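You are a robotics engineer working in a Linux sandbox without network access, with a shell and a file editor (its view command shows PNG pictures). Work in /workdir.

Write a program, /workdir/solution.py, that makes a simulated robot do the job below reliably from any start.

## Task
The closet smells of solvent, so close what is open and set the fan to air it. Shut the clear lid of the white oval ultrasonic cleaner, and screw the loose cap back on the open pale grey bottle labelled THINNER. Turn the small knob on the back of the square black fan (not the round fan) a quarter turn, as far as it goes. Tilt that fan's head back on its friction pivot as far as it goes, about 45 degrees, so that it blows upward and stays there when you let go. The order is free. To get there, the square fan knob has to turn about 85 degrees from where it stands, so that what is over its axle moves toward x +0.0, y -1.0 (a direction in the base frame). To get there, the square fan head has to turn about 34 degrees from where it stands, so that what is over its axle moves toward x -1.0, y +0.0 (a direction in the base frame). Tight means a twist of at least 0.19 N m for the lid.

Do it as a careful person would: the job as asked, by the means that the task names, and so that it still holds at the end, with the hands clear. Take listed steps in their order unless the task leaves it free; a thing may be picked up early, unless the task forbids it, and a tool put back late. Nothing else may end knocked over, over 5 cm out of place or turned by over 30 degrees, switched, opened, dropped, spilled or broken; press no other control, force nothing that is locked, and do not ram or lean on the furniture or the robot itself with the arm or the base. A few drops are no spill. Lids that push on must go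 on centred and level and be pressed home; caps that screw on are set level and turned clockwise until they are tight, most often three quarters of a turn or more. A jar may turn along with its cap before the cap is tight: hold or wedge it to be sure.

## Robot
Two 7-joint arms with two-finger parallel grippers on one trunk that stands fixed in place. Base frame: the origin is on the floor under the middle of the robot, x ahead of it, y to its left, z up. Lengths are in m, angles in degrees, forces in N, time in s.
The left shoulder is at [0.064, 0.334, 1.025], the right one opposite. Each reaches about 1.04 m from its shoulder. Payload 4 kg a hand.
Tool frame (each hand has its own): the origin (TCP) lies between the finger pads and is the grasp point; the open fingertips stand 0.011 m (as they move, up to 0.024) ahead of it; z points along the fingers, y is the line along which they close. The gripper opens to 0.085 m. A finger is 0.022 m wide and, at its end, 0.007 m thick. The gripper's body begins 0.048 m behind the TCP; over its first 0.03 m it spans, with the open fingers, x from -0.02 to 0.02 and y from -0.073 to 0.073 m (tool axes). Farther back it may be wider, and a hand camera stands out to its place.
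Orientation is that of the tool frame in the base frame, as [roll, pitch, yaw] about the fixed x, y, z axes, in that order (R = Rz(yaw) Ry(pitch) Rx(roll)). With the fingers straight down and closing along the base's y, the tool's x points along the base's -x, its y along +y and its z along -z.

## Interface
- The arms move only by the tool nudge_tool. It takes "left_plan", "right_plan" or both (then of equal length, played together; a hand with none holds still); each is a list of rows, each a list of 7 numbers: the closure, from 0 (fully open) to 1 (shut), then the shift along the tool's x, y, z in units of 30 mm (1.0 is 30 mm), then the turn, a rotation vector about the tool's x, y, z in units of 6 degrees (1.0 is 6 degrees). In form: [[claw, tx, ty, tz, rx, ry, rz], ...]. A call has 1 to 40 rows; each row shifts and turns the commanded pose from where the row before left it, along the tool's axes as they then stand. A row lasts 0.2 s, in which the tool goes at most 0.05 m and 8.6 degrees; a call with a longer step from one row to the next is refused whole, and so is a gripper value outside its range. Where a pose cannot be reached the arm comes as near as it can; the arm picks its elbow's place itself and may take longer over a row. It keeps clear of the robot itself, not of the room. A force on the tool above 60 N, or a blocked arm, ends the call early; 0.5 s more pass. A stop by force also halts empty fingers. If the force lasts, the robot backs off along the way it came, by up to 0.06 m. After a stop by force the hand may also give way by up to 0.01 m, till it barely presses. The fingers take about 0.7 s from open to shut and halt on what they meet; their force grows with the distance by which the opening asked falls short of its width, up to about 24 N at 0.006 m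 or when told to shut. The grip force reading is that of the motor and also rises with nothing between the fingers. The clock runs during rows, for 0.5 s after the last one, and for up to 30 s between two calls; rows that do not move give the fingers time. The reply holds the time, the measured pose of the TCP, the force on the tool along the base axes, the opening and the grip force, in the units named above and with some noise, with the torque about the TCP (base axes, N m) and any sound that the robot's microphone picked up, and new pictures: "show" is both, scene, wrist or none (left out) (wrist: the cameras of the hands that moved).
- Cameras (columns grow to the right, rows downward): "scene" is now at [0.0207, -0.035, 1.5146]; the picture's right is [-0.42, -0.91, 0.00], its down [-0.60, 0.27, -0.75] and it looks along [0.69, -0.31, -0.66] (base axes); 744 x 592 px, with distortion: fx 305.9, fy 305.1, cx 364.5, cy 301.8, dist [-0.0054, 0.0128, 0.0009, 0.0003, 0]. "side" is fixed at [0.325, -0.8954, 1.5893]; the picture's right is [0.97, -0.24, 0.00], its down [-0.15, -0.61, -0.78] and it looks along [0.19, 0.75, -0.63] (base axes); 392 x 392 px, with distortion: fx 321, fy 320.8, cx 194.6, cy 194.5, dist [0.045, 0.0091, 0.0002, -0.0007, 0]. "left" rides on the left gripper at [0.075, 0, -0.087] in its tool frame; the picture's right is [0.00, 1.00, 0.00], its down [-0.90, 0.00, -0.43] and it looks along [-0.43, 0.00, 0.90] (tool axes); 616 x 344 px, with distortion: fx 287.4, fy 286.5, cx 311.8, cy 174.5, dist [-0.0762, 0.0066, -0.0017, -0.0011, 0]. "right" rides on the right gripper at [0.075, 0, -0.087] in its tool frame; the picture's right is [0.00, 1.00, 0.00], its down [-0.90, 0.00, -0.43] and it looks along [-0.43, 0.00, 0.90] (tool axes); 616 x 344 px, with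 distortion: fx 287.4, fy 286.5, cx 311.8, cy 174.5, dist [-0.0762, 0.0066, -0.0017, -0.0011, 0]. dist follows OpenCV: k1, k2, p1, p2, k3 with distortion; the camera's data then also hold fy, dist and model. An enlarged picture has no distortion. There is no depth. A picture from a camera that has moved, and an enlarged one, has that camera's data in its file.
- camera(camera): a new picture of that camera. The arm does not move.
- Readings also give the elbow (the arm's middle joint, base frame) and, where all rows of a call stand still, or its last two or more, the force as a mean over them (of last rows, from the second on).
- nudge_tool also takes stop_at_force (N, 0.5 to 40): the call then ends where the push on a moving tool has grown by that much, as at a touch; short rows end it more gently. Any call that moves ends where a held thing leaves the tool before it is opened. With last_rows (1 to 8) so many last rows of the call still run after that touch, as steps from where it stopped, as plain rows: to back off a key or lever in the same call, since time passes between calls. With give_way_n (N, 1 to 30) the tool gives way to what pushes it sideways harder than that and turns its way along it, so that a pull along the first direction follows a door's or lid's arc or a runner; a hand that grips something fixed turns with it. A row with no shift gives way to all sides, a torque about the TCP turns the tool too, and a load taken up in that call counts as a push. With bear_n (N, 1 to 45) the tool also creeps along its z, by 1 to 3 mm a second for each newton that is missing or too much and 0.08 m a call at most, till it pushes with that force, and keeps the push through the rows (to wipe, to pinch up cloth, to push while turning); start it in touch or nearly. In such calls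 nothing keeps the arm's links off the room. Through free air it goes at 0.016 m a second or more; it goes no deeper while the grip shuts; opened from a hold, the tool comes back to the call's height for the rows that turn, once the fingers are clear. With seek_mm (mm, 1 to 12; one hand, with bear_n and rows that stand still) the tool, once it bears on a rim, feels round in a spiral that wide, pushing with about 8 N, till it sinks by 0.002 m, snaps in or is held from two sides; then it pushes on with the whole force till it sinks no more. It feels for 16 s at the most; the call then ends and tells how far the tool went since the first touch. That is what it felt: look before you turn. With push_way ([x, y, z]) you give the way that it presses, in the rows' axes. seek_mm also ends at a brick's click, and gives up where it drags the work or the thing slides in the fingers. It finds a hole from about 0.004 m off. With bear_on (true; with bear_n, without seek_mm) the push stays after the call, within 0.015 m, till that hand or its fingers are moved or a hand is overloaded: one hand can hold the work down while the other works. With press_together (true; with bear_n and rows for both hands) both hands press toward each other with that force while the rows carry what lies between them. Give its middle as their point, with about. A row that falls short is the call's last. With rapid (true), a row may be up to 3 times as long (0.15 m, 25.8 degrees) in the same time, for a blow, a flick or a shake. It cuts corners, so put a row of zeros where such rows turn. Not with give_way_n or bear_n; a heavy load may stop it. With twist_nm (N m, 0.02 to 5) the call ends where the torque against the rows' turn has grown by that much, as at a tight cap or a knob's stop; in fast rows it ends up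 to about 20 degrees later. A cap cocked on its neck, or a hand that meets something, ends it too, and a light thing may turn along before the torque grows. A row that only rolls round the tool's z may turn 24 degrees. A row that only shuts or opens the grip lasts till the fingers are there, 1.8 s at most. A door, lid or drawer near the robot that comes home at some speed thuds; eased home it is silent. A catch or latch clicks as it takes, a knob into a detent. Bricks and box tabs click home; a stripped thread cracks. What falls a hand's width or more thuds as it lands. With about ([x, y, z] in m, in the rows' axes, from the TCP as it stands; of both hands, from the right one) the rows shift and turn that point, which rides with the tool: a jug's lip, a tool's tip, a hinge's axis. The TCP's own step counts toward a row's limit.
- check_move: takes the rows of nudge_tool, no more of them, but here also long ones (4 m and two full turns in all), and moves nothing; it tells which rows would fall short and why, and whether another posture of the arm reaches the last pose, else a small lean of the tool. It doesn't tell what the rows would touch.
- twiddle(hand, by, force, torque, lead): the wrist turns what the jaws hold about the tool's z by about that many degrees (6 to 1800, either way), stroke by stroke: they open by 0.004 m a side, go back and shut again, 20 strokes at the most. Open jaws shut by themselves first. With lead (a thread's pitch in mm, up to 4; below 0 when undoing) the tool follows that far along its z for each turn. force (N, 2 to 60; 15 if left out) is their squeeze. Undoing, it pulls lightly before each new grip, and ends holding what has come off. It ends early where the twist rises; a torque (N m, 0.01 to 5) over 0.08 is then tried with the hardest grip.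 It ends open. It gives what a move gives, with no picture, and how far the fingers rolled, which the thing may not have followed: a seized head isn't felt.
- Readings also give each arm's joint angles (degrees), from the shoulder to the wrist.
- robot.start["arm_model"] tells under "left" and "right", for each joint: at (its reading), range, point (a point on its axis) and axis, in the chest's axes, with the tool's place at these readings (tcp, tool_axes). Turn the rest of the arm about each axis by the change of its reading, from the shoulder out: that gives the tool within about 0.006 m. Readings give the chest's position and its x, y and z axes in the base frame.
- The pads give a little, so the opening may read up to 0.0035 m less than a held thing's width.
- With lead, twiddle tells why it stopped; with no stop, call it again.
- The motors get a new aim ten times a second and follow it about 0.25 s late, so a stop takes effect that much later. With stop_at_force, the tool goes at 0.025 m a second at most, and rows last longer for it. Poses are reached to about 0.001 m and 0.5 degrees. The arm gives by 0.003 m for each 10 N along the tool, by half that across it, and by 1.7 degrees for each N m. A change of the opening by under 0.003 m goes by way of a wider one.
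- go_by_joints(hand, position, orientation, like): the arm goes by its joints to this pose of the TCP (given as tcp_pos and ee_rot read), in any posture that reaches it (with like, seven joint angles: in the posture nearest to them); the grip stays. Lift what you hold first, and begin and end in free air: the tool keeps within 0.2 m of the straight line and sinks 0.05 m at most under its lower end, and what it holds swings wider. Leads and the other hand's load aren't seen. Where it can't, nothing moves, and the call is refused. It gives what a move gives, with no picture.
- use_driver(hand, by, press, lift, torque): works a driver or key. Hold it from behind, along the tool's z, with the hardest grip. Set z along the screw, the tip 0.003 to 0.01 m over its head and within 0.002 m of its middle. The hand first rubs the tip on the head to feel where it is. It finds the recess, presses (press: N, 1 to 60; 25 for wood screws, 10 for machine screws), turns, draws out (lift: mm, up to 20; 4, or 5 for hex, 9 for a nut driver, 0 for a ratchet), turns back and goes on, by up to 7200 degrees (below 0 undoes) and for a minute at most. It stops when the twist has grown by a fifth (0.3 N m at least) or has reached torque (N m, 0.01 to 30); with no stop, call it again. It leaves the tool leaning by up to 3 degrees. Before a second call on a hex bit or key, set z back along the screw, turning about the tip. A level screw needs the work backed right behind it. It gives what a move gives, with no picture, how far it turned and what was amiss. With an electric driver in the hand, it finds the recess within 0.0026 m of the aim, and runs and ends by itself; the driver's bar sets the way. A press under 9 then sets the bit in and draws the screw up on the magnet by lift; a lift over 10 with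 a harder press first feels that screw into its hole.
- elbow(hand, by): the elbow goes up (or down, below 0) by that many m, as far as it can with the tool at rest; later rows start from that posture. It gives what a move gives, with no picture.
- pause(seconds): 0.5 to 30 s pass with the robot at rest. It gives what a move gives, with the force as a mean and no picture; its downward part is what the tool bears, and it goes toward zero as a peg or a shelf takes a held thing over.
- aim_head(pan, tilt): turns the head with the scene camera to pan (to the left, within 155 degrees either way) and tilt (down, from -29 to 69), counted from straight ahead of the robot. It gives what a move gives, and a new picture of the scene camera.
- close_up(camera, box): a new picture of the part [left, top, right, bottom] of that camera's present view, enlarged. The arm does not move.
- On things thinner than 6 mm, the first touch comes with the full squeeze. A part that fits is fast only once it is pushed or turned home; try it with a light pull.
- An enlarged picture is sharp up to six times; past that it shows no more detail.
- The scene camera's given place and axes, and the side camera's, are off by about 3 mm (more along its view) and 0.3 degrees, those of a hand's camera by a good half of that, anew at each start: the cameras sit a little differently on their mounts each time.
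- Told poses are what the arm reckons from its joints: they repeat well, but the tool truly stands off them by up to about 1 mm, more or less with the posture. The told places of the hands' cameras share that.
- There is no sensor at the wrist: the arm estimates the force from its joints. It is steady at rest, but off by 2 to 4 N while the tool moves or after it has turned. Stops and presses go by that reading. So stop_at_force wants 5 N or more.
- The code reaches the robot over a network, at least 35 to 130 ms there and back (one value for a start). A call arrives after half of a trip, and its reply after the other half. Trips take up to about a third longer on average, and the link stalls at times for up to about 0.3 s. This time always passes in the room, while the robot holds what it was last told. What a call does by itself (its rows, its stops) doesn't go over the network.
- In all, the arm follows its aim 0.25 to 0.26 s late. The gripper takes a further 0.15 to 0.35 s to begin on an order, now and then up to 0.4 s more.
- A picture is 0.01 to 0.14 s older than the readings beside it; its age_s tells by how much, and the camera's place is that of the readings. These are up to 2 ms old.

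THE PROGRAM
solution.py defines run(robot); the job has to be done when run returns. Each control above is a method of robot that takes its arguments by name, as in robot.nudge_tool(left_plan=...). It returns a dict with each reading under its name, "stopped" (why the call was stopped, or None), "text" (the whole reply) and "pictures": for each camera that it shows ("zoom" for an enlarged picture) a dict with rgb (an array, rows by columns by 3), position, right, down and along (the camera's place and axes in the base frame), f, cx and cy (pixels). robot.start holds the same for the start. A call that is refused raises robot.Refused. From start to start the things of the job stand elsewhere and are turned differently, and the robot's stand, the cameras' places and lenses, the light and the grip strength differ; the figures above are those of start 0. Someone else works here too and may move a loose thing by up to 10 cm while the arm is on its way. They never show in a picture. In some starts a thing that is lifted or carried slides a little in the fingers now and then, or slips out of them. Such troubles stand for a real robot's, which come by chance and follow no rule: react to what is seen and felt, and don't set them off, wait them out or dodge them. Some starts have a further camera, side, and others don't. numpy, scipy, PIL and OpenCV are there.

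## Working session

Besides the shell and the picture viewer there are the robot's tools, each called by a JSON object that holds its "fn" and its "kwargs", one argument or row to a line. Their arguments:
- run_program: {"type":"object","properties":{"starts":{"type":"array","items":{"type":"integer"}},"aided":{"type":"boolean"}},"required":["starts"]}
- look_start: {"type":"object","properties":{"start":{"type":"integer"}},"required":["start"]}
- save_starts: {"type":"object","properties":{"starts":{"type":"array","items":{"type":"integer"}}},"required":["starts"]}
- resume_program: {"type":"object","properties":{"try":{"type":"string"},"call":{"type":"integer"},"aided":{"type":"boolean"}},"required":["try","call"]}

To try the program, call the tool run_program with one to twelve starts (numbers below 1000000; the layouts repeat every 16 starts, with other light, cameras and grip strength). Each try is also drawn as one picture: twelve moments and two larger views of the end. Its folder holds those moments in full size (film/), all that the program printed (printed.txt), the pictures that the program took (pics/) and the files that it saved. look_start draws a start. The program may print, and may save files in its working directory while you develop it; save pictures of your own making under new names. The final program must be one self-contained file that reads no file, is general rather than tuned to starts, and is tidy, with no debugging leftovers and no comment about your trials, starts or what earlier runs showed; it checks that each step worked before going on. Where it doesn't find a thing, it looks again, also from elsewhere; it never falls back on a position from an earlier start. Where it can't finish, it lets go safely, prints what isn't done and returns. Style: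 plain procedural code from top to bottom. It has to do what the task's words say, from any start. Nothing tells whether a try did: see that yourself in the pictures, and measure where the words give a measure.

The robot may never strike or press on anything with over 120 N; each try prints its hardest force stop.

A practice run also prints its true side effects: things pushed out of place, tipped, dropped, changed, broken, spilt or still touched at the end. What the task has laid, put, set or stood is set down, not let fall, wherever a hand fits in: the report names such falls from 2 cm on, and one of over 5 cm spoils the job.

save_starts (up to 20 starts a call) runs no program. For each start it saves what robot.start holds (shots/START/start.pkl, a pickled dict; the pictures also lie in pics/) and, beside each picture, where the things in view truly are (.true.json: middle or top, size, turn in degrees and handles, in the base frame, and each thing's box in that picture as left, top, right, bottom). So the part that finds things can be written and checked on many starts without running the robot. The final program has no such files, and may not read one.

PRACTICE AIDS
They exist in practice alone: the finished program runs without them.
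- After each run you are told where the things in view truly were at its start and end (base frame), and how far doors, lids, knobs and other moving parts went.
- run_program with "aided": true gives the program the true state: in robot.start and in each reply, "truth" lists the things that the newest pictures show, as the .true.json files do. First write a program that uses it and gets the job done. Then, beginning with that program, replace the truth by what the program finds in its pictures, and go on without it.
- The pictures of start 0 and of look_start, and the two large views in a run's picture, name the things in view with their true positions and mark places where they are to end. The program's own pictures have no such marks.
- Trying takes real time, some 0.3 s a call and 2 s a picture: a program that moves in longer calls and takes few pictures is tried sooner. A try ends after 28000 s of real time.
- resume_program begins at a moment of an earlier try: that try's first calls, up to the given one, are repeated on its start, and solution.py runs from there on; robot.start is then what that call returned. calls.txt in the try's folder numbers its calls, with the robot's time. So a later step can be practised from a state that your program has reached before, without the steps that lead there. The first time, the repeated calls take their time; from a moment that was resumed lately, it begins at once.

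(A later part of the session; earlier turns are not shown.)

View /workdir/shots/0/pics/000_scene.png

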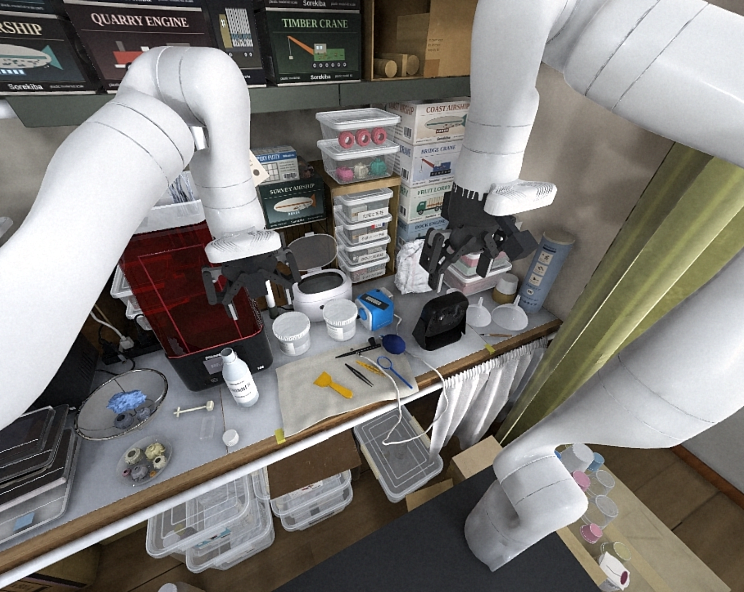

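```bash
cd /workdir; mkdir -p dev; cat > dev/tab.py <<'E'
import json,glob,pickle,sys,os
import numpy as np
S=sorted(int(s) for s in os.listdir('shots'))
T={}
for s in S:
    t={}
    for f in glob.glob(f'shots/{s}/pics/*.true.json'):
        for x in json.load(open(f))['things']: t[x['name']]=x
    T[s]=t
print(set(n for t in T.values() for n in t))
for n in ['ultrasonic cleaner lid','thinner bottle','lid','square fan knob','square fan head','tapered printer','wash jar','plastic scraper']:
    print(n)
    for s in S:
        x=T[s].get(n)
        print(' ',s,None if x is None else {k:v for k,v in x.items() if k not in('name','box','moves','tilt')})
for s in S:
    d=pickle.load(open(f'shots/{s}/start.pkl','rb'))
    print(s,d['left_tcp_pos'],d['right_tcp_pos'],d['chest position'],d['head pan, tilt'],list(d['pictures']),d['pictures']['scene']['f'],d['pictures']['left']['f'],d['pictures']['scene']['rgb'].shape,d['pictures']['left']['rgb'].shape)
E
python3 dev/tab.py
python3 -c "
from PIL import Image
for k in range(4):
    W=Image.new('RGB',(744*2,592*2))
    for i in range(4):
        W.paste(Image.open(f'shots/{k*4+i}/pics/000_scene.png'),((i%2)*744,(i//2)*592))
    W.save(f'dev/m{k}.png')
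"
```

```text
{'square fan', 'thinner bottle', 'tapered printer print button', 'dust blower', 'drying tray', 'wrapped steel tray', 'nozzle case', 'tapered printer', 'square fan knob', 'printed paddle', 'square fan head', 'tweezers', 'parts lifter', 'yellow tweezers leg', 'square printer hood', 'tapered printer hood', 'ultrasonic cleaner lid', 'tapered printer power button', 'wrapped deep tray', 'printed collar', 'parts tray', 'lid', 'wash jar lid', 'support raft', 'wash jar', 'steel tray', 'plastic scraper', 'wrapped screen', 'tapered printer clean button', 'nozzle gauge', 'drill bit card'}
ultrasonic cleaner lid
  0 {'centre': [0.868, -0.237, 0.99], 'handles': [[0.869, -0.237, 1.054]], 'axis': [0.0, 1.0, 0.0], 'pivot': [0.866, -0.237, 0.921], 'now': 94.0, 'shut_open': [0.0, 100.0]}
  1 {'centre': [0.868, -0.237, 0.99], 'handles': [[0.869, -0.237, 1.054]], 'axis': [0.0, 1.0, 0.0], 'pivot': [0.866, -0.237, 0.921], 'now': 94.0, 'shut_open': [0.0, 100.0]}
  2 {'centre': [0.869, -0.287, 0.99], 'handles': [[0.869, -0.287, 1.054]], 'axis': [0.0, 1.0, 0.0], 'pivot': [0.866, -0.287, 0.921], 'now': 94.0, 'shut_open': [0.0, 100.0]}
  3 {'centre': [0.918, -0.237, 0.99], 'handles': [[0.919, -0.237, 1.054]], 'axis': [0.0, 1.0, 0.0], 'pivot': [0.916, -0.237, 0.921], 'now': 94.0, 'shut_open': [0.0, 100.0]}
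  4 {'centre': [0.868, -0.287, 0.99], 'handles': [[0.869, -0.287, 1.054]], 'axis': [0.0, 1.0, 0.0], 'pivot': [0.866, -0.287, 0.921], 'now': 94.0, 'shut_open': [0.0, 100.0]}
  5 {'centre': [0.868, -0.287, 0.99], 'handles': [[0.869, -0.287, 1.054]], 'axis': [0.0, 1.0, 0.0], 'pivot': [0.866, -0.287, 0.921], 'now': 94.0, 'shut_open': [0.0, 100.0]}
  6 {'centre': [0.868, -0.237, 0.99], 'handles': [[0.869, -0.237, 1.054]], 'axis': [0.0, 1.0, 0.0], 'pivot': [0.866, -0.237, 0.921], 'now': 94.0, 'shut_open': [0.0, 100.0]}
  7 {'centre': [0.918, -0.287, 0.99], 'handles': [[0.919, -0.287, 1.054]], 'axis': [0.0, 1.0, 0.0], 'pivot': [0.916, -0.287, 0.921], 'now': 94.0, 'shut_open': [0.0, 100.0]}
  8 {'centre': [0.818, -0.287, 0.99], 'handles': [[0.819, -0.287, 1.054]], 'axis': [0.0, 1.0, 0.0], 'pivot': [0.816, -0.287, 0.921], 'now': 94.0, 'shut_open': [0.0, 100.0]}
  9 {'centre': [0.868, -0.237, 0.99], 'handles': [[0.869, -0.237, 1.054]], 'axis': [0.0, 1.0, 0.0], 'pivot': [0.866, -0.237, 0.921], 'now': 94.0, 'shut_open': [0.0, 100.0]}
  10 {'centre': [0.918, -0.237, 0.99], 'handles': [[0.919, -0.237, 1.054]], 'axis': [0.0, 1.0, 0.0], 'pivot': [0.916, -0.237, 0.921], 'now': 94.0, 'shut_open': [0.0, 100.0]}
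  11 {'centre': [0.818, -0.287, 0.99], 'handles': [[0.819, -0.287, 1.054]], 'axis': [0.0, 1.0, 0.0], 'pivot': [0.816, -0.287, 0.921], 'now': 94.0, 'shut_open': [0.0, 100.0]}
  12 {'centre': [0.868, -0.237, 0.99], 'handles': [[0.869, -0.237, 1.054]], 'axis': [0.0, 1.0, 0.0], 'pivot': [0.866, -0.237, 0.921], 'now': 94.0, 'shut_open': [0.0, 100.0]}
  13 {'centre': [0.869, -0.237, 0.99], 'handles': [[0.869, -0.237, 1.054]], 'axis': [0.0, 1.0, 0.0], 'pivot': [0.866, -0.237, 0.921], 'now': 94.0, 'shut_open': [0.0, 100.0]}
  14 {'centre': [0.868, -0.287, 0.99], 'handles': [[0.869, -0.287, 1.054]], 'axis': [0.0, 1.0, 0.0], 'pivot': [0.866, -0.287, 0.921], 'now': 94.0, 'shut_open': [0.0, 100.0]}
  15 {'centre': [0.869, -0.287, 0.99], 'handles': [[0.869, -0.287, 1.054]], 'axis': [0.0, 1.0, 0.0], 'pivot': [0.866, -0.287, 0.921], 'now': 94.0, 'shut_open': [0.0, 100.0]}
  16 {'centre': [0.868, -0.237, 0.99], 'handles': [[0.869, -0.237, 1.054]], 'axis': [0.0, 1.0, 0.0], 'pivot': [0.866, -0.237, 0.921], 'now': 94.0, 'shut_open': [0.0, 100.0]}
  17 {'centre': [0.869, -0.237, 0.99], 'handles': [[0.869, -0.237, 1.054]], 'axis': [0.0, 1.0, 0.0], 'pivot': [0.866, -0.237, 0.921], 'now': 94.0, 'shut_open': [0.0, 100.0]}
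  18 {'centre': [0.868, -0.287, 0.99], 'handles': [[0.869, -0.287, 1.054]], 'axis': [0.0, 1.0, 0.0], 'pivot': [0.866, -0.287, 0.921], 'now': 94.0, 'shut_open': [0.0, 100.0]}
  19 {'centre': [0.918, -0.237, 0.99], 'handles': [[0.919, -0.237, 1.054]], 'axis': [0.0, 1.0, 0.0], 'pivot': [0.916, -0.237, 0.921], 'now': 94.0, 'shut_open': [0.0, 100.0]}
thinner bottle
  0 {'centre': [0.546, 0.059, 0.894], 'size': [0.056, 0.056, 0.188], 'yaw': -95.0, 'foot_top_z': [0.8, 0.988]}
  1 {'centre': [0.522, 0.078, 0.894], 'size': [0.056, 0.056, 0.188], 'yaw': -102.0, 'foot_top_z': [0.8, 0.988]}
  2 {'centre': [0.545, 0.026, 0.894], 'size': [0.056, 0.056, 0.188], 'yaw': -56.0, 'foot_top_z': [0.8, 0.988]}
  3 {'centre': [0.567, 0.044, 0.894], 'size': [0.056, 0.056, 0.188], 'yaw': 134.0, 'foot_top_z': [0.8, 0.988]}
  4 {'centre': [0.542, 0.028, 0.894], 'size': [0.056, 0.056, 0.188], 'yaw': -59.0, 'foot_top_z': [0.8, 0.988]}
  5 {'centre': [0.544, -0.012, 0.894], 'size': [0.056, 0.056, 0.188], 'yaw': 112.0, 'foot_top_z': [0.8, 0.988]}
  6 {'centre': [0.526, 0.041, 0.894], 'size': [0.056, 0.056, 0.188], 'yaw': 10.0, 'foot_top_z': [0.8, 0.988]}
  7 {'centre': [0.563, 0.007, 0.894], 'size': [0.056, 0.056, 0.188], 'yaw': -78.0, 'foot_top_z': [0.8, 0.988]}
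  8 {'centre': [0.465, 0.042, 0.894], 'size': [0.056, 0.056, 0.188], 'yaw': 6.0, 'foot_top_z': [0.8, 0.988]}
  9 {'centre': [0.534, 0.04, 0.894], 'size': [0.056, 0.056, 0.188], 'yaw': -108.0, 'foot_top_z': [0.8, 0.988]}
  10 {'centre': [0.562, 0.071, 0.894], 'size': [0.056, 0.056, 0.188], 'yaw': 86.0, 'foot_top_z': [0.8, 0.988]}
  11 {'centre': [0.48, 0.013, 0.894], 'size': [0.056, 0.056, 0.188], 'yaw': -16.0, 'foot_top_z': [0.8, 0.988]}
  12 {'centre': [0.529, 0.064, 0.894], 'size': [0.056, 0.056, 0.188], 'yaw': 57.0, 'foot_top_z': [0.8, 0.988]}
  13 {'centre': [0.537, 0.045, 0.894], 'size': [0.056, 0.056, 0.188], 'yaw': 112.0, 'foot_top_z': [0.8, 0.988]}
  14 {'centre': [0.518, -0.009, 0.894], 'size': [0.056, 0.056, 0.188], 'yaw': 135.0, 'foot_top_z': [0.8, 0.988]}
  15 {'centre': [0.526, 0.004, 0.894], 'size': [0.056, 0.056, 0.188], 'yaw': -3.0, 'foot_top_z': [0.8, 0.988]}
  16 {'centre': [0.546, 0.059, 0.894], 'size': [0.056, 0.056, 0.188], 'yaw': -95.0, 'foot_top_z': [0.8, 0.988]}
  17 {'centre': [0.522, 0.078, 0.894], 'size': [0.056, 0.056, 0.188], 'yaw': -102.0, 'foot_top_z': [0.8, 0.988]}
  18 {'centre': [0.545, 0.026, 0.894], 'size': [0.056, 0.056, 0.188], 'yaw': -56.0, 'foot_top_z': [0.8, 0.988]}
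  19 {'centre': [0.567, 0.044, 0.894], 'size': [0.056, 0.056, 0.188], 'yaw': 134.0, 'foot_top_z': [0.8, 0.988]}
lid
  0 {'centre': [0.45, 0.11, 0.811], 'size': [0.031, 0.031, 0.022], 'yaw': -90.0, 'foot_top_z': [0.8, 0.822]}
  1 {'centre': [0.45, 0.11, 0.811], 'size': [0.031, 0.031, 0.022], 'yaw': -90.0, 'foot_top_z': [0.8, 0.822]}
  2 {'centre': [0.45, 0.06, 0.811], 'size': [0.031, 0.031, 0.022], 'yaw': -90.0, 'foot_top_z': [0.8, 0.822]}
  3 {'centre': [0.5, 0.11, 0.811], 'size': [0.031, 0.031, 0.022], 'yaw': -90.0, 'foot_top_z': [0.8, 0.822]}
  4 {'centre': [0.45, 0.06, 0.811], 'size': [0.031, 0.031, 0.022], 'yaw': -90.0, 'foot_top_z': [0.8, 0.822]}
  5 {'centre': [0.45, 0.06, 0.811], 'size': [0.031, 0.031, 0.022], 'yaw': -90.0, 'foot_top_z': [0.8, 0.822]}
  6 {'centre': [0.45, 0.11, 0.811], 'size': [0.031, 0.031, 0.022], 'yaw': -90.0, 'foot_top_z': [0.8, 0.822]}
  7 {'centre': [0.5, 0.06, 0.811], 'size': [0.031, 0.031, 0.022], 'yaw': -90.0, 'foot_top_z': [0.8, 0.822]}
  8 {'centre': [0.4, 0.06, 0.811], 'size': [0.031, 0.031, 0.022], 'yaw': -90.0, 'foot_top_z': [0.8, 0.822]}
  9 {'centre': [0.45, 0.11, 0.811], 'size': [0.031, 0.031, 0.022], 'yaw': -90.0, 'foot_top_z': [0.8, 0.822]}
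  10 {'centre': [0.5, 0.11, 0.811], 'size': [0.031, 0.031, 0.022], 'yaw': -90.0, 'foot_top_z': [0.8, 0.822]}
  11 {'centre': [0.4, 0.06, 0.811], 'size': [0.031, 0.031, 0.022], 'yaw': -90.0, 'foot_top_z': [0.8, 0.822]}
  12 {'centre': [0.45, 0.11, 0.811], 'size': [0.031, 0.031, 0.022], 'yaw': -90.0, 'foot_top_z': [0.8, 0.822]}
  13 {'centre': [0.45, 0.11, 0.811], 'size': [0.031, 0.031, 0.022], 'yaw': -90.0, 'foot_top_z': [0.8, 0.822]}
  14 {'centre': [0.45, 0.06, 0.811], 'size': [0.031, 0.031, 0.022], 'yaw': -90.0, 'foot_top_z': [0.8, 0.822]}
  15 {'centre': [0.45, 0.06, 0.811], 'size': [0.031, 0.031, 0.022], 'yaw': -90.0, 'foot_top_z': [0.8, 0.822]}
  16 {'centre': [0.45, 0.11, 0.811], 'size': [0.031, 0.031, 0.022], 'yaw': -90.0, 'foot_top_z': [0.8, 0.822]}
  17 None
  18 {'centre': [0.45, 0.06, 0.811], 'size': [0.031, 0.031, 0.022], 'yaw': -90.0, 'foot_top_z': [0.8, 0.822]}
  19 {'centre': [0.5, 0.11, 0.811], 'size': [0.031, 0.031, 0.022], 'yaw': -90.0, 'foot_top_z': [0.8, 0.822]}
square fan knob
  0 {'centre': [0.487, -0.479, 0.936], 'handles': [[0.485, -0.479, 0.935]], 'axis': [0.99, 0.0, 0.14], 'pivot': [0.493, -0.479, 0.937], 'now': 0.0, 'shut_open': [0.0, 90.0]}
  1 {'centre': [0.487, -0.479, 0.936], 'handles': [[0.485, -0.479, 0.935]], 'axis': [0.99, 0.0, 0.14], 'pivot': [0.493, -0.479, 0.937], 'now': 0.0, 'shut_open': [0.0, 90.0]}
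  2 {'centre': [0.487, -0.529, 0.936], 'handles': [[0.485, -0.529, 0.935]], 'axis': [0.99, 0.0, 0.14], 'pivot': [0.493, -0.529, 0.937], 'now': 0.0, 'shut_open': [0.0, 90.0]}
  3 {'centre': [0.537, -0.479, 0.936], 'handles': [[0.535, -0.479, 0.935]], 'axis': [0.99, 0.0, 0.14], 'pivot': [0.543, -0.479, 0.937], 'now': 0.0, 'shut_open': [0.0, 90.0]}
  4 {'centre': [0.487, -0.529, 0.936], 'handles': [[0.485, -0.529, 0.935]], 'axis': [0.99, 0.0, 0.14], 'pivot': [0.493, -0.529, 0.937], 'now': 0.0, 'shut_open': [0.0, 90.0]}
  5 {'centre': [0.487, -0.529, 0.936], 'handles': [[0.485, -0.529, 0.935]], 'axis': [0.99, 0.0, 0.14], 'pivot': [0.493, -0.529, 0.937], 'now': 0.0, 'shut_open': [0.0, 90.0]}
  6 {'centre': [0.487, -0.479, 0.936], 'handles': [[0.485, -0.479, 0.935]], 'axis': [0.99, 0.0, 0.14], 'pivot': [0.493, -0.479, 0.937], 'now': 0.0, 'shut_open': [0.0, 90.0]}
  7 {'centre': [0.537, -0.529, 0.936], 'handles': [[0.535, -0.529, 0.935]], 'axis': [0.99, 0.0, 0.14], 'pivot': [0.543, -0.529, 0.937], 'now': 0.0, 'shut_open': [0.0, 90.0]}
  8 {'centre': [0.437, -0.529, 0.936], 'handles': [[0.435, -0.529, 0.935]], 'axis': [0.99, 0.0, 0.14], 'pivot': [0.443, -0.529, 0.937], 'now': 0.0, 'shut_open': [0.0, 90.0]}
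  9 {'centre': [0.487, -0.479, 0.936], 'handles': [[0.485, -0.479, 0.935]], 'axis': [0.99, 0.0, 0.14], 'pivot': [0.493, -0.479, 0.937], 'now': 0.0, 'shut_open': [0.0, 90.0]}
  10 {'centre': [0.537, -0.479, 0.936], 'handles': [[0.535, -0.479, 0.935]], 'axis': [0.99, 0.0, 0.14], 'pivot': [0.543, -0.479, 0.937], 'now': 0.0, 'shut_open': [0.0, 90.0]}
  11 {'centre': [0.437, -0.529, 0.936], 'handles': [[0.435, -0.529, 0.935]], 'axis': [0.99, 0.0, 0.14], 'pivot': [0.443, -0.529, 0.937], 'now': 0.0, 'shut_open': [0.0, 90.0]}
  12 {'centre': [0.487, -0.479, 0.936], 'handles': [[0.485, -0.479, 0.935]], 'axis': [0.99, 0.0, 0.14], 'pivot': [0.493, -0.479, 0.937], 'now': 0.0, 'shut_open': [0.0, 90.0]}
  13 {'centre': [0.487, -0.479, 0.936], 'handles': [[0.485, -0.479, 0.935]], 'axis': [0.99, 0.0, 0.14], 'pivot': [0.493, -0.479, 0.937], 'now': 0.0, 'shut_open': [0.0, 90.0]}
  14 {'centre': [0.487, -0.529, 0.936], 'handles': [[0.485, -0.529, 0.935]], 'axis': [0.99, 0.0, 0.14], 'pivot': [0.493, -0.529, 0.937], 'now': 0.0, 'shut_open': [0.0, 90.0]}
  15 {'centre': [0.487, -0.529, 0.936], 'handles': [[0.485, -0.529, 0.935]], 'axis': [0.99, 0.0, 0.14], 'pivot': [0.493, -0.529, 0.937], 'now': 0.0, 'shut_open': [0.0, 90.0]}
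  16 {'centre': [0.487, -0.479, 0.936], 'handles': [[0.485, -0.479, 0.935]], 'axis': [0.99, 0.0, 0.14], 'pivot': [0.493, -0.479, 0.937], 'now': 0.0, 'shut_open': [0.0, 90.0]}
  17 {'centre': [0.487, -0.479, 0.936], 'handles': [[0.485, -0.479, 0.935]], 'axis': [0.99, 0.0, 0.14], 'pivot': [0.493, -0.479, 0.937], 'now': 0.0, 'shut_open': [0.0, 90.0]}
  18 {'centre': [0.487, -0.529, 0.936], 'handles': [[0.485, -0.529, 0.935]], 'axis': [0.99, 0.0, 0.14], 'pivot': [0.493, -0.529, 0.937], 'now': 0.0, 'shut_open': [0.0, 90.0]}
  19 {'centre': [0.537, -0.479, 0.936], 'handles': [[0.535, -0.479, 0.935]], 'axis': [0.99, 0.0, 0.14], 'pivot': [0.543, -0.479, 0.937], 'now': 0.0, 'shut_open': [0.0, 90.0]}
square fan head
  0 {'centre': [0.522, -0.52, 0.895], 'handles': [[0.51, -0.52, 0.963]], 'axis': [0.0, -1.0, 0.0], 'pivot': [0.52, -0.52, 0.895], 'now': 8.0, 'shut_open': [-30.0, 45.0]}
  1 {'centre': [0.522, -0.52, 0.895], 'handles': [[0.51, -0.52, 0.963]], 'axis': [0.0, -1.0, 0.0], 'pivot': [0.52, -0.52, 0.895], 'now': 8.0, 'shut_open': [-30.0, 45.0]}
  2 {'centre': [0.522, -0.57, 0.895], 'handles': [[0.51, -0.57, 0.963]], 'axis': [0.0, -1.0, 0.0], 'pivot': [0.52, -0.57, 0.895], 'now': 8.0, 'shut_open': [-30.0, 45.0]}
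  3 {'centre': [0.572, -0.52, 0.895], 'handles': [[0.56, -0.52, 0.963]], 'axis': [0.0, -1.0, 0.0], 'pivot': [0.57, -0.52, 0.895], 'now': 8.0, 'shut_open': [-30.0, 45.0]}
  4 {'centre': [0.522, -0.57, 0.895], 'handles': [[0.51, -0.57, 0.963]], 'axis': [0.0, -1.0, 0.0], 'pivot': [0.52, -0.57, 0.895], 'now': 8.0, 'shut_open': [-30.0, 45.0]}
  5 {'centre': [0.522, -0.57, 0.895], 'handles': [[0.51, -0.57, 0.963]], 'axis': [0.0, -1.0, 0.0], 'pivot': [0.52, -0.57, 0.895], 'now': 8.0, 'shut_open': [-30.0, 45.0]}
  6 {'centre': [0.522, -0.52, 0.895], 'handles': [[0.51, -0.52, 0.963]], 'axis': [0.0, -1.0, 0.0], 'pivot': [0.52, -0.52, 0.895], 'now': 8.0, 'shut_open': [-30.0, 45.0]}
  7 {'centre': [0.572, -0.57, 0.895], 'handles': [[0.56, -0.57, 0.963]], 'axis': [0.0, -1.0, 0.0], 'pivot': [0.57, -0.57, 0.895], 'now': 8.0, 'shut_open': [-30.0, 45.0]}
  8 {'centre': [0.472, -0.57, 0.895], 'handles': [[0.46, -0.57, 0.963]], 'axis': [0.0, -1.0, 0.0], 'pivot': [0.47, -0.57, 0.895], 'now': 8.0, 'shut_open': [-30.0, 45.0]}
  9 {'centre': [0.522, -0.52, 0.895], 'handles': [[0.51, -0.52, 0.963]], 'axis': [0.0, -1.0, 0.0], 'pivot': [0.52, -0.52, 0.895], 'now': 8.0, 'shut_open': [-30.0, 45.0]}
  10 {'centre': [0.572, -0.52, 0.895], 'handles': [[0.56, -0.52, 0.963]], 'axis': [0.0, -1.0, 0.0], 'pivot': [0.57, -0.52, 0.895], 'now': 8.0, 'shut_open': [-30.0, 45.0]}
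  11 {'centre': [0.472, -0.57, 0.895], 'handles': [[0.46, -0.57, 0.963]], 'axis': [0.0, -1.0, 0.0], 'pivot': [0.47, -0.57, 0.895], 'now': 8.0, 'shut_open': [-30.0, 45.0]}
  12 {'centre': [0.522, -0.52, 0.895], 'handles': [[0.51, -0.52, 0.963]], 'axis': [0.0, -1.0, 0.0], 'pivot': [0.52, -0.52, 0.895], 'now': 8.0, 'shut_open': [-30.0, 45.0]}
  13 {'centre': [0.522, -0.52, 0.895], 'handles': [[0.51, -0.52, 0.963]], 'axis': [0.0, -1.0, 0.0], 'pivot': [0.52, -0.52, 0.895], 'now': 8.0, 'shut_open': [-30.0, 45.0]}
  14 {'centre': [0.522, -0.57, 0.895], 'handles': [[0.51, -0.57, 0.963]], 'axis': [0.0, -1.0, 0.0], 'pivot': [0.52, -0.57, 0.895], 'now': 8.0, 'shut_open': [-30.0, 45.0]}
  15 {'centre': [0.522, -0.57, 0.895], 'handles': [[0.51, -0.57, 0.963]], 'axis': [0.0, -1.0, 0.0], 'pivot': [0.52, -0.57, 0.895], 'now': 8.0, 'shut_open': [-30.0, 45.0]}
  16 {'centre': [0.522, -0.52, 0.895], 'handles': [[0.51, -0.52, 0.963]], 'axis': [0.0, -1.0, 0.0], 'pivot': [0.52, -0.52, 0.895], 'now': 8.0, 'shut_open': [-30.0, 45.0]}
  17 {'centre': [0.522, -0.52, 0.895], 'handles': [[0.51, -0.52, 0.963]], 'axis': [0.0, -1.0, 0.0], 'pivot': [0.52, -0.52, 0.895], 'now': 8.0, 'shut_open': [-30.0, 45.0]}
  18 {'centre': [0.522, -0.57, 0.895], 'handles': [[0.51, -0.57, 0.963]], 'axis': [0.0, -1.0, 0.0], 'pivot': [0.52, -0.57, 0.895], 'now': 8.0, 'shut_open': [-30.0, 45.0]}
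  19 {'centre': [0.572, -0.52, 0.895], 'handles': [[0.56, -0.52, 0.963]], 'axis': [0.0, -1.0, 0.0], 'pivot': [0.57, -0.52, 0.895], 'now': 8.0, 'shut_open': [-30.0, 45.0]}
tapered printer
  0 {'centre': [0.706, 0.082, 1.015], 'size': [0.228, 0.205, 0.43], 'yaw': -91.0, 'foot_top_z': [0.8, 1.23]}
  1 {'centre': [0.706, 0.082, 1.015], 'size': [0.228, 0.205, 0.43], 'yaw': -91.0, 'foot_top_z': [0.8, 1.23]}
  2 {'centre': [0.706, 0.032, 1.015], 'size': [0.228, 0.205, 0.43], 'yaw': -91.0, 'foot_top_z': [0.8, 1.23]}
  3 None
  4 {'centre': [0.706, 0.032, 1.015], 'size': [0.228, 0.205, 0.43], 'yaw': -91.0, 'foot_top_z': [0.8, 1.23]}
  5 {'centre': [0.706, 0.032, 1.015], 'size': [0.228, 0.205, 0.43], 'yaw': -91.0, 'foot_top_z': [0.8, 1.23]}
  6 {'centre': [0.706, 0.082, 1.015], 'size': [0.228, 0.205, 0.43], 'yaw': -91.0, 'foot_top_z': [0.8, 1.23]}
  7 {'centre': [0.756, 0.032, 1.015], 'size': [0.228, 0.205, 0.43], 'yaw': -91.0, 'foot_top_z': [0.8, 1.23]}
  8 None
  9 {'centre': [0.706, 0.082, 1.015], 'size': [0.228, 0.205, 0.43], 'yaw': -91.0, 'foot_top_z': [0.8, 1.23]}
  10 None
  11 None
  12 {'centre': [0.706, 0.082, 1.015], 'size': [0.228, 0.205, 0.43], 'yaw': -91.0, 'foot_top_z': [0.8, 1.23]}
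  13 {'centre': [0.706, 0.082, 1.015], 'size': [0.228, 0.205, 0.43], 'yaw': -91.0, 'foot_top_z': [0.8, 1.23]}
  14 {'centre': [0.706, 0.032, 1.015], 'size': [0.228, 0.205, 0.43], 'yaw': -91.0, 'foot_top_z': [0.8, 1.23]}
  15 {'centre': [0.706, 0.032, 1.015], 'size': [0.228, 0.205, 0.43], 'yaw': -91.0, 'foot_top_z': [0.8, 1.23]}
  16 None
  17 None
  18 {'centre': [0.706, 0.032, 1.015], 'size': [0.228, 0.205, 0.43], 'yaw': -91.0, 'foot_top_z': [0.8, 1.23]}
  19 {'centre': [0.756, 0.082, 1.015], 'size': [0.228, 0.205, 0.43], 'yaw': -91.0, 'foot_top_z': [0.8, 1.23]}
wash jar
  0 {'centre': [0.672, -0.103, 0.846], 'size': [0.094, 0.094, 0.092], 'yaw': -90.0, 'foot_top_z': [0.8, 0.892]}
  1 None
  2 None
  3 None
  4 None
  5 None
  6 None
  7 None
  8 None
  9 None
  10 None
  11 None
  12 None
  13 None
  14 None
  15 None
  16 None
  17 None
  18 None
  19 None
plastic scraper
  0 {'centre': [0.48, -0.159, 0.808], 'size': [0.112, 0.048, 0.006], 'yaw': -148.0, 'foot_top_z': [0.805, 0.811]}
  1 None
  2 None
  3 None
  4 None
  5 None
  6 {'centre': [0.48, -0.159, 0.808], 'size': [0.112, 0.048, 0.006], 'yaw': -148.0, 'foot_top_z': [0.805, 0.811]}
  7 {'centre': [0.53, -0.209, 0.808], 'size': [0.112, 0.048, 0.006], 'yaw': -148.0, 'foot_top_z': [0.805, 0.811]}
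  8 None
  9 None
  10 {'centre': [0.53, -0.159, 0.808], 'size': [0.112, 0.048, 0.006], 'yaw': -148.0, 'foot_top_z': [0.805, 0.811]}
  11 {'centre': [0.43, -0.209, 0.808], 'size': [0.112, 0.048, 0.006], 'yaw': -148.0, 'foot_top_z': [0.805, 0.811]}
  12 {'centre': [0.48, -0.159, 0.808], 'size': [0.112, 0.048, 0.006], 'yaw': -148.0, 'foot_top_z': [0.805, 0.811]}
  13 None
  14 None
  15 None
  16 None
  17 None
  18 None
  19 {'centre': [0.53, -0.159, 0.808], 'size': [0.112, 0.048, 0.006], 'yaw': -148.0, 'foot_top_z': [0.805, 0.811]}
0 [0.4587, -0.0396, 1.1638] [0.3129, -0.3367, 1.2286] [0.0001, -0.0001, 1.0246] [-24.5, 41.0] ['scene', 'right', 'left', 'side'] 305.9 287.4 (592, 744, 3) (344, 616, 3)
1 [0.4592, 0.023, 1.1644] [0.3296, -0.3209, 1.1868] [-0.0, -0.0001, 1.0248] [-24.3, 43.2] ['scene', 'right', 'left', 'side'] 372.4 287.4 (592, 744, 3) (344, 616, 3)
2 [0.4586, -0.035, 1.1633] [0.3119, -0.4448, 1.189] [-0.0, 0.0001, 1.0247] [-30.9, 46.8] ['scene', 'right', 'left', 'side'] 283.2 287.4 (592, 744, 3) (344, 616, 3)
3 [0.4594, 0.0163, 1.1644] [0.3786, -0.3904, 1.1629] [0.0001, 0.0001, 1.0247] [-22.0, 39.0] ['scene', 'right', 'left', 'side'] 325.9 287.4 (592, 744, 3) (344, 616, 3)
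4 [0.4575, -0.0458, 1.1636] [0.3426, -0.4211, 1.1638] [0.0, -0.0002, 1.0248] [-28.5, 44.2] ['scene', 'right', 'left', 'side'] 381.5 287.4 (592, 744, 3) (344, 616, 3)
5 [0.4601, -0.0083, 1.1631] [0.3025, -0.3456, 1.2233] [-0.0002, 0.0, 1.0247] [-34.8, 42.3] ['scene', 'right', 'left', 'side'] 313.6 287.4 (592, 744, 3) (344, 616, 3)
6 [0.4596, -0.0105, 1.1626] [0.3141, -0.3362, 1.2119] [-0.0001, 0.0001, 1.0248] [-31.4, 38.9] ['scene', 'right', 'left', 'side'] 297.0 287.4 (592, 744, 3) (344, 616, 3)
7 [0.4595, -0.0125, 1.1636] [0.3221, -0.3281, 1.1944] [-0.0001, 0.0, 1.0248] [-30.6, 45.0] ['scene', 'right', 'left', 'side'] 384.4 287.4 (592, 744, 3) (344, 616, 3)
8 [0.3723, -0.0532, 1.1637] [0.3573, -0.4711, 1.1638] [-0.0001, 0.0002, 1.0247] [-28.7, 52.4] ['scene', 'right', 'left', 'side'] 289.3 287.4 (592, 744, 3) (344, 616, 3)
9 [0.46, 0.0058, 1.1636] [0.3222, -0.3278, 1.2387] [0.0001, 0.0003, 1.025] [-23.1, 39.6] ['scene', 'right', 'left', 'side'] 381.0 287.4 (592, 744, 3) (344, 616, 3)
10 [0.46, -0.0066, 1.1638] [0.3784, -0.3909, 1.1636] [0.0, -0.0001, 1.0248] [-11.4, 47.3] ['scene', 'right', 'left', 'side'] 290.3 287.4 (592, 744, 3) (344, 616, 3)
11 [0.3722, -0.0512, 1.1835] [0.2909, -0.3565, 1.236] [0.0, -0.0001, 1.0247] [-23.7, 42.0] ['scene', 'right', 'left', 'side'] 367.4 287.4 (592, 744, 3) (344, 616, 3)
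12 [0.4571, -0.0475, 1.1639] [0.3662, -0.4009, 1.1965] [-0.0001, 0.0, 1.0248] [-18.2, 44.7] ['scene', 'right', 'left', 'side'] 320.1 287.4 (592, 744, 3) (344, 616, 3)
13 [0.4598, 0.0099, 1.1639] [0.3671, -0.4011, 1.1646] [-0.0001, 0.0, 1.0249] [-30.6, 41.1] ['scene', 'right', 'left', 'side'] 304.3 287.4 (592, 744, 3) (344, 616, 3)
14 [0.4596, -0.0158, 1.1636] [0.3113, -0.4457, 1.164] [0.0, -0.0, 1.0247] [-27.9, 36.9] ['scene', 'right', 'left', 'side'] 290.0 287.4 (592, 744, 3) (344, 616, 3)
15 [0.4589, -0.0258, 1.1635] [0.2965, -0.4552, 1.222] [-0.0, 0.0, 1.0248] [-21.2, 43.6] ['scene', 'right', 'left', 'side'] 304.8 287.4 (592, 744, 3) (344, 616, 3)
16 [0.3762, 0.0034, 1.233] [0.3202, -0.4391, 1.1626] [-0.0, -0.0002, 1.0246] [-28.1, 38.5] ['scene', 'right', 'left', 'side'] 290.3 287.4 (592, 744, 3) (344, 616, 3)
17 [0.3935, 0.4365, 1.1896] [0.378, -0.4466, 1.1637] [-0.0, -0.0001, 1.0246] [-21.9, 44.8] ['scene', 'right', 'left', 'side'] 325.9 287.4 (592, 744, 3) (344, 616, 3)
18 [0.4595, -0.0163, 1.163] [0.3597, -0.4073, 1.1636] [0.0001, -0.0001, 1.0249] [-16.5, 40.6] ['scene', 'right', 'left', 'side'] 305.8 287.4 (592, 744, 3) (344, 616, 3)
19 [0.4592, 0.0153, 1.1639] [0.349, -0.4162, 1.2204] [-0.0001, 0.0, 1.0249] [-25.8, 42.8] ['scene', 'right', 'left', 'side'] 360.9 287.4 (592, 744, 3) (344, 616, 3)
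```

View /workdir/dev/m0.png

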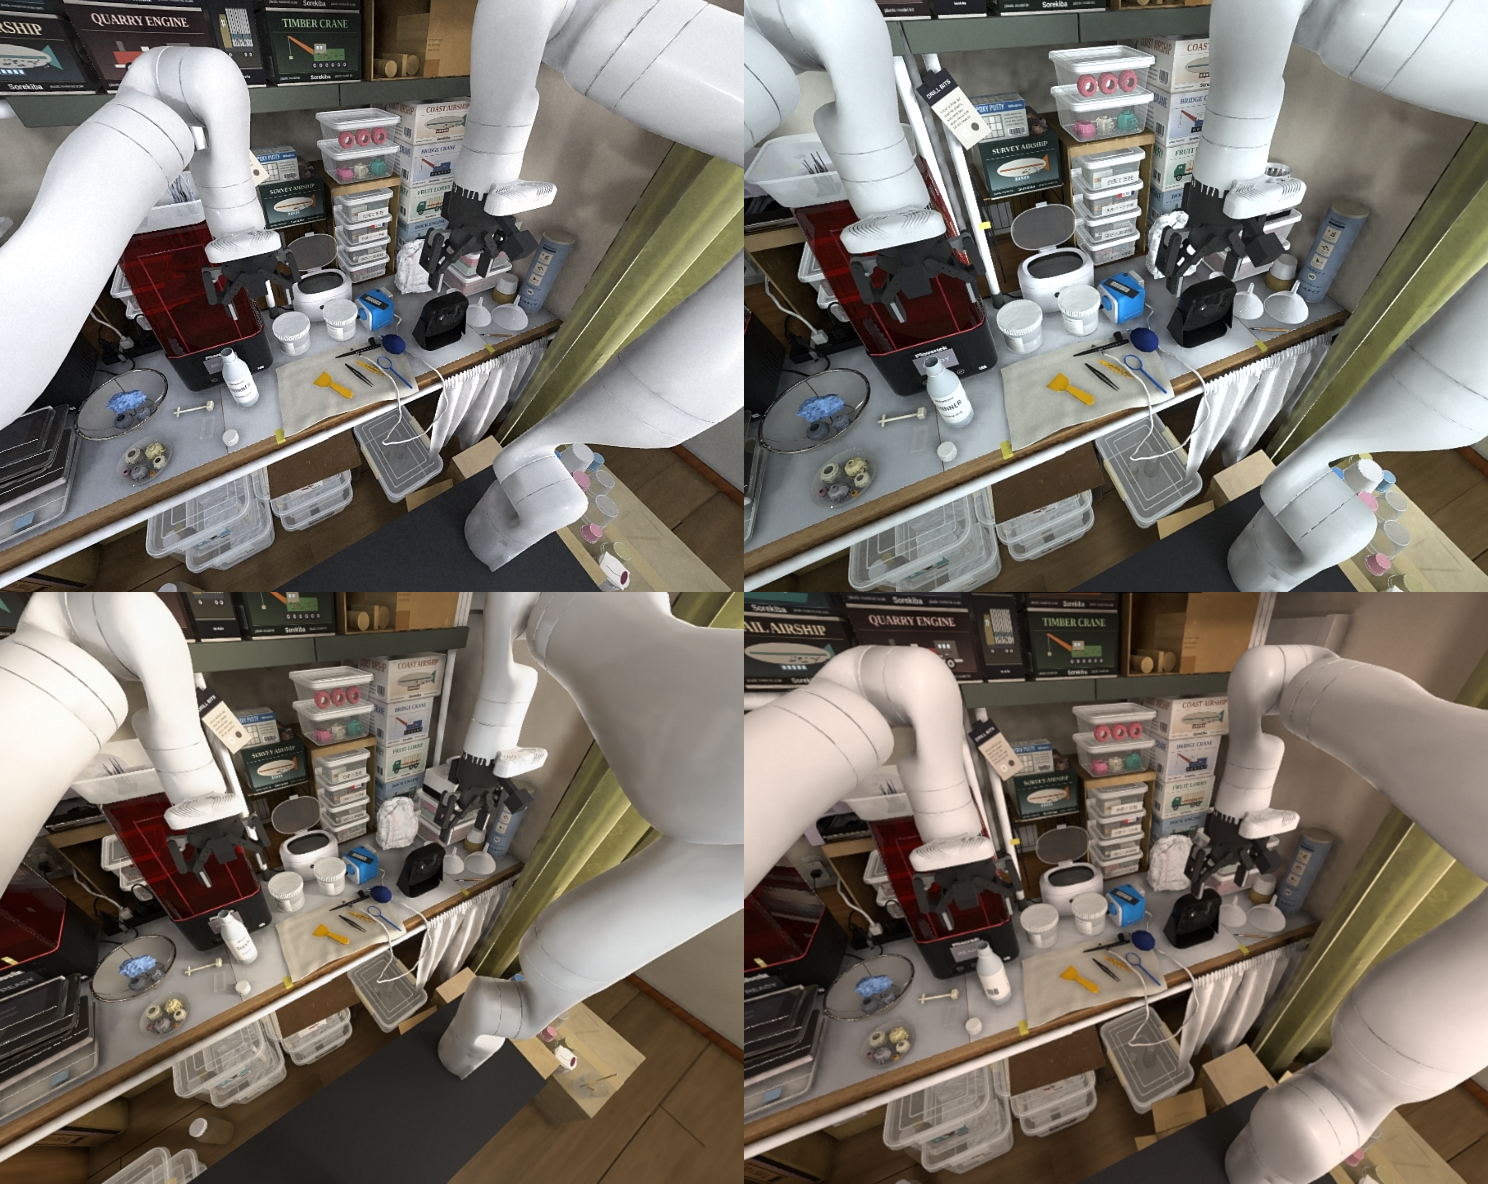

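```bash
cd /workdir; cat > solution.py <<'E'
import numpy as np
def proj(p,X):
    d=np.array(X)-p['position']
    return p['cx']+p['f']*(d@p['right'])/(d@p['along']), p['cy']+p['f']*(d@p['down'])/(d@p['along'])
def run(robot):
    s=robot.start
    print(s.keys())
    print(s.get('truth'))
    for cam in ['scene','side']:
        p=s['pictures'][cam]
        for X,h in [([0.52,-0.52,0.89],50),([0.82,-0.237,0.95],55),([0.546,0.059,0.894],50),([0.45,0.11,0.81],40)]:
            u,v=proj(p,X)
            try:
                r=robot.close_up(camera=cam,box=[int(u-h),int(v-h),int(u+h),int(v+h)])
                print(r['text'],{k:(v if k!='rgb' else v.shape) for k,v in r['pictures']['zoom'].items()})
            except Exception as e: print(e)
    for pan,tilt in [(-80,30),(0,10),(60,30),(-130,30),(130,30)]:
        r=robot.aim_head(pan=pan,tilt=tilt)
    print(r['text'])
    print([m for m in dir(robot) if not m.startswith('_')])
E
```

```text
(no output)
```

{"fn": "run_program", "kwargs": {
  "starts": [1],
  "aided": true
}}

```text
start 1: the program ran to its end; ended at 14 s after 13 calls; force stops 0; side effects: none; picture: runs/002_start1/film.png
truly, at the start (base frame, m): ultrasonic cleaner lid middle [0.868, -0.237, 0.99], turned to 94.0 degrees (shut 0.0, open 100.0); thinner bottle middle [0.522, 0.078, 0.894], turned -102.0 degrees; square fan knob middle [0.487, -0.479, 0.936], turned to 0.0 degrees (shut 0.0, open 90.0); square fan head middle [0.522, -0.52, 0.895], turned to 8.0 degrees (shut -30.0, open 45.0); tapered printer hood middle [0.706, 0.082, 1.104], turned -91.0 degrees; support raft middle [0.67, 0.125, 1.279], turned -90.0 degrees; parts tray middle [0.7, 0.094, 1.277], turned -91.0 degrees; tapered printer clean button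 middle [0.601, 0.053, 0.849], slid to -0.0 (shut 0.0, open 0.002); tapered printer print button middle [0.602, 0.088, 0.849], slid to -0.0 (shut 0.0, open 0.002); tapered printer power button middle [0.603, 0.123, 0.849], slid to -0.0 (shut 0.0, open 0.002); lid middle [0.45, 0.11, 0.811], turned -90.0 degrees; wash jar lid middle [0.672, -0.103, 0.887], turned -90.0 degrees; tapered printer middle [0.706, 0.082, 1.015], turned -91.0 degrees; nozzle case middle [0.5, 0.158, 0.808], turned -102.0 degrees; drill bit card middle [0.805, -0.09, 1.304], turned -90.0 degrees; printed paddle middle [0.568, 0.187, 0.808], turned -102.0 degrees
truly, at the end (base frame, m): ultrasonic cleaner lid middle [0.868, -0.237, 0.99], turned to 94.0 degrees (shut 0.0, open 100.0); thinner bottle middle [0.522, 0.078, 0.894], turned -102.0 degrees; square fan knob middle [0.487, -0.479, 0.936], turned to 0.0 degrees (shut 0.0, open 90.0); square fan head middle [0.522, -0.52, 0.895], turned to 8.0 degrees (shut -30.0, open 45.0); tapered printer hood middle [0.706, 0.082, 1.104], turned -91.0 degrees; tapered printer clean button middle [0.601, 0.053, 0.849], slid to -0.0 (shut 0.0, open 0.002); tapered printer print button middle [0.602, 0.088, 0.849], slid to -0.0 (shut 0.0, open 0.002); tapered printer power button middle [0.603, 0.123, 0.849], slid to -0.0 (shut 0.0, open 0.002); lid middle [0.45, 0.11, 0.811], turned -90.0 degrees; wash jar lid middle [0.672, -0.103, 0.887], turned -90.0 degrees; tapered printer middle [0.706, 0.082, 1.015], turned -91.0 degrees; nozzle case middle [0.5, 0.158, 0.808], turned -102.0 degrees; printed paddle middle [0.568, 0.187, 0.808], turned -102.0 degrees; parts lifter middle [0.454, -0.326, 0.808], turned -166.0 degrees; plastic scraper middle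 [0.48, -0.159, 0.808], turned -148.0 degrees; dust blower middle [0.535, -0.359, 0.832], turned -152.0 degrees
truly, parts that move: ultrasonic cleaner lid turns from 0 (shut) to 100 (open) degrees: 94 at the start, 94 to 94 on the way, 94 at the end; square fan knob turns from 0 (shut) to 90 (open) degrees: 0 at the start, 0 to 0 on the way, 0 at the end; square fan head turns from -30 (shut) to 45 (open) degrees: 8 at the start, 8 to 8 on the way, 8 at the end; tapered printer clean button slides from 0 (shut) to 2 (open) mm: -0 at the start, -0 to -0 on the way, -0 at the end; tapered printer print button slides from 0 (shut) to 2 (open) mm: -0 at the start, -0 to -0 on the way, -0 at the end; tapered printer power button slides from 0 (shut) to 2 (open) mm: -0 at the start, -0 to -0 on the way, -0 at the end
0.4119, -0.9112,  0.    ]), 'down': array([-0.6239,  0.282 , -0.7289]), 'along': array([ 0.6642, -0.3002, -0.6847]), 'f': 2191.4, 'cx': 1263.8, 'cy': -136.4, 'age_s': 0.051, 'rgb': (590, 744, 3)}
7.36 times; it has an f, cx and cy of its own {'position': array([ 0.0194, -0.034 ,  1.5114]), 'right': array([-0.4119, -0.9112,  0.    ]), 'down': array([-0.6239,  0.282 , -0.7289]), 'along': array([ 0.6642, -0.3002, -0.6846]), 'f': 2741.0, 'cx': 1545.9, 'cy': -775.3, 'age_s': 0.025, 'rgb': (590, 744, 3)}
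3.93 times; it has an f, cx and cy of its own {'position': array([ 0.0788, -1.1223,  1.778 ]), 'right': array([ 0.9092, -0.4163,  0.    ]), 'down': array([-0.2476, -0.5408, -0.8039]), 'along': array([ 0.3347,  0.7309, -0.5948]), 'f': 2045.6, 'cx': -76.2, 'cy': -311.1, 'age_s': 0.039, 'rgb': (392, 392, 3)}
3.56 times; it has an f, cx and cy of its own {'position': array([ 0.0788, -1.1223,  1.778 ]), 'right': array([ 0.9092, -0.4163,  0.    ]), 'down': array([-0.2476, -0.5408, -0.8039]), 'along': array([ 0.3347,  0.7309, -0.5948]), 'f': 1853.7, 'cx': -210.3, 'cy': 194.1, 'age_s': 0.039, 'rgb': (392, 392, 3)}
3.92 times; it has an f, cx and cy of its own {'position': array([ 0.0788, -1.1223,  1.778 ]), 'right': array([ 0.9092, -0.4163,  0.    ]), 'down': array([-0.2476, -0.5408, -0.8039]), 'along': array([ 0.3347,  0.7309, -0.5948]), 'f': 2039.0, 'cx': 284.3, 'cy': 256.5, 'age_s': 0.05, 'rgb': (392, 392, 3)}
4.90 times; it has an f, cx and cy of its own {'position': array([ 0.0788, -1.1223,  1.778 ]), 'right': array([ 0.9092, -0.4163,  0.    ]), 'down': array([-0.2476, -0.5408, -0.8039]), 'along': array([ 0.3347,  0.7309, -0.5948]), 'f': 2548.2, 'cx': 477.5, 'cy': 169.1, 'age_s': 0.027, 'rgb': (392, 392, 3)}
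time_s: 14.1
left_tcp_pos: [0.4592, 0.0231, 1.1645]
left_ee_rot: [-179.9, 0.1, -180.0]
left_contact_force: [0.2, 0.3, 1.3]
left_torque: [-0.13, -0.03, -0.04]
left_gripper_width: 0.0851
left_gripper_force: 0.1
left_joint angles: [35.1, 28.3, -5.0, 47.3, 2.4, 104.3, 141.1]
left_elbow: [0.2259, 0.2201, 1.3949]
right_tcp_pos: [0.3297, -0.3208, 1.1868]
right_ee_rot: [-180.0, 0.0, 180.0]
right_contact_force: [0.0, 0.2, -0.7]
right_torque: [-0.03, -0.03, 0.07]
right_gripper_width: 0.0851
right_gripper_force: 0.1
right_joint angles: [94.3, -23.8, 57.4, 87.2, 20.6, 105.1, 146.4]
right_elbow: [0.0811, -0.4939, 1.4119]
chest position: [-0.0, -0.0001, 1.0248]
chest axes: [[1.0, 0.0, 0.0], [0.0, 1.0, 0.0], [0.0, 0.0, 1.0]]
head pan, tilt: [129.9, 30.0]
['Refused', 'start']
```

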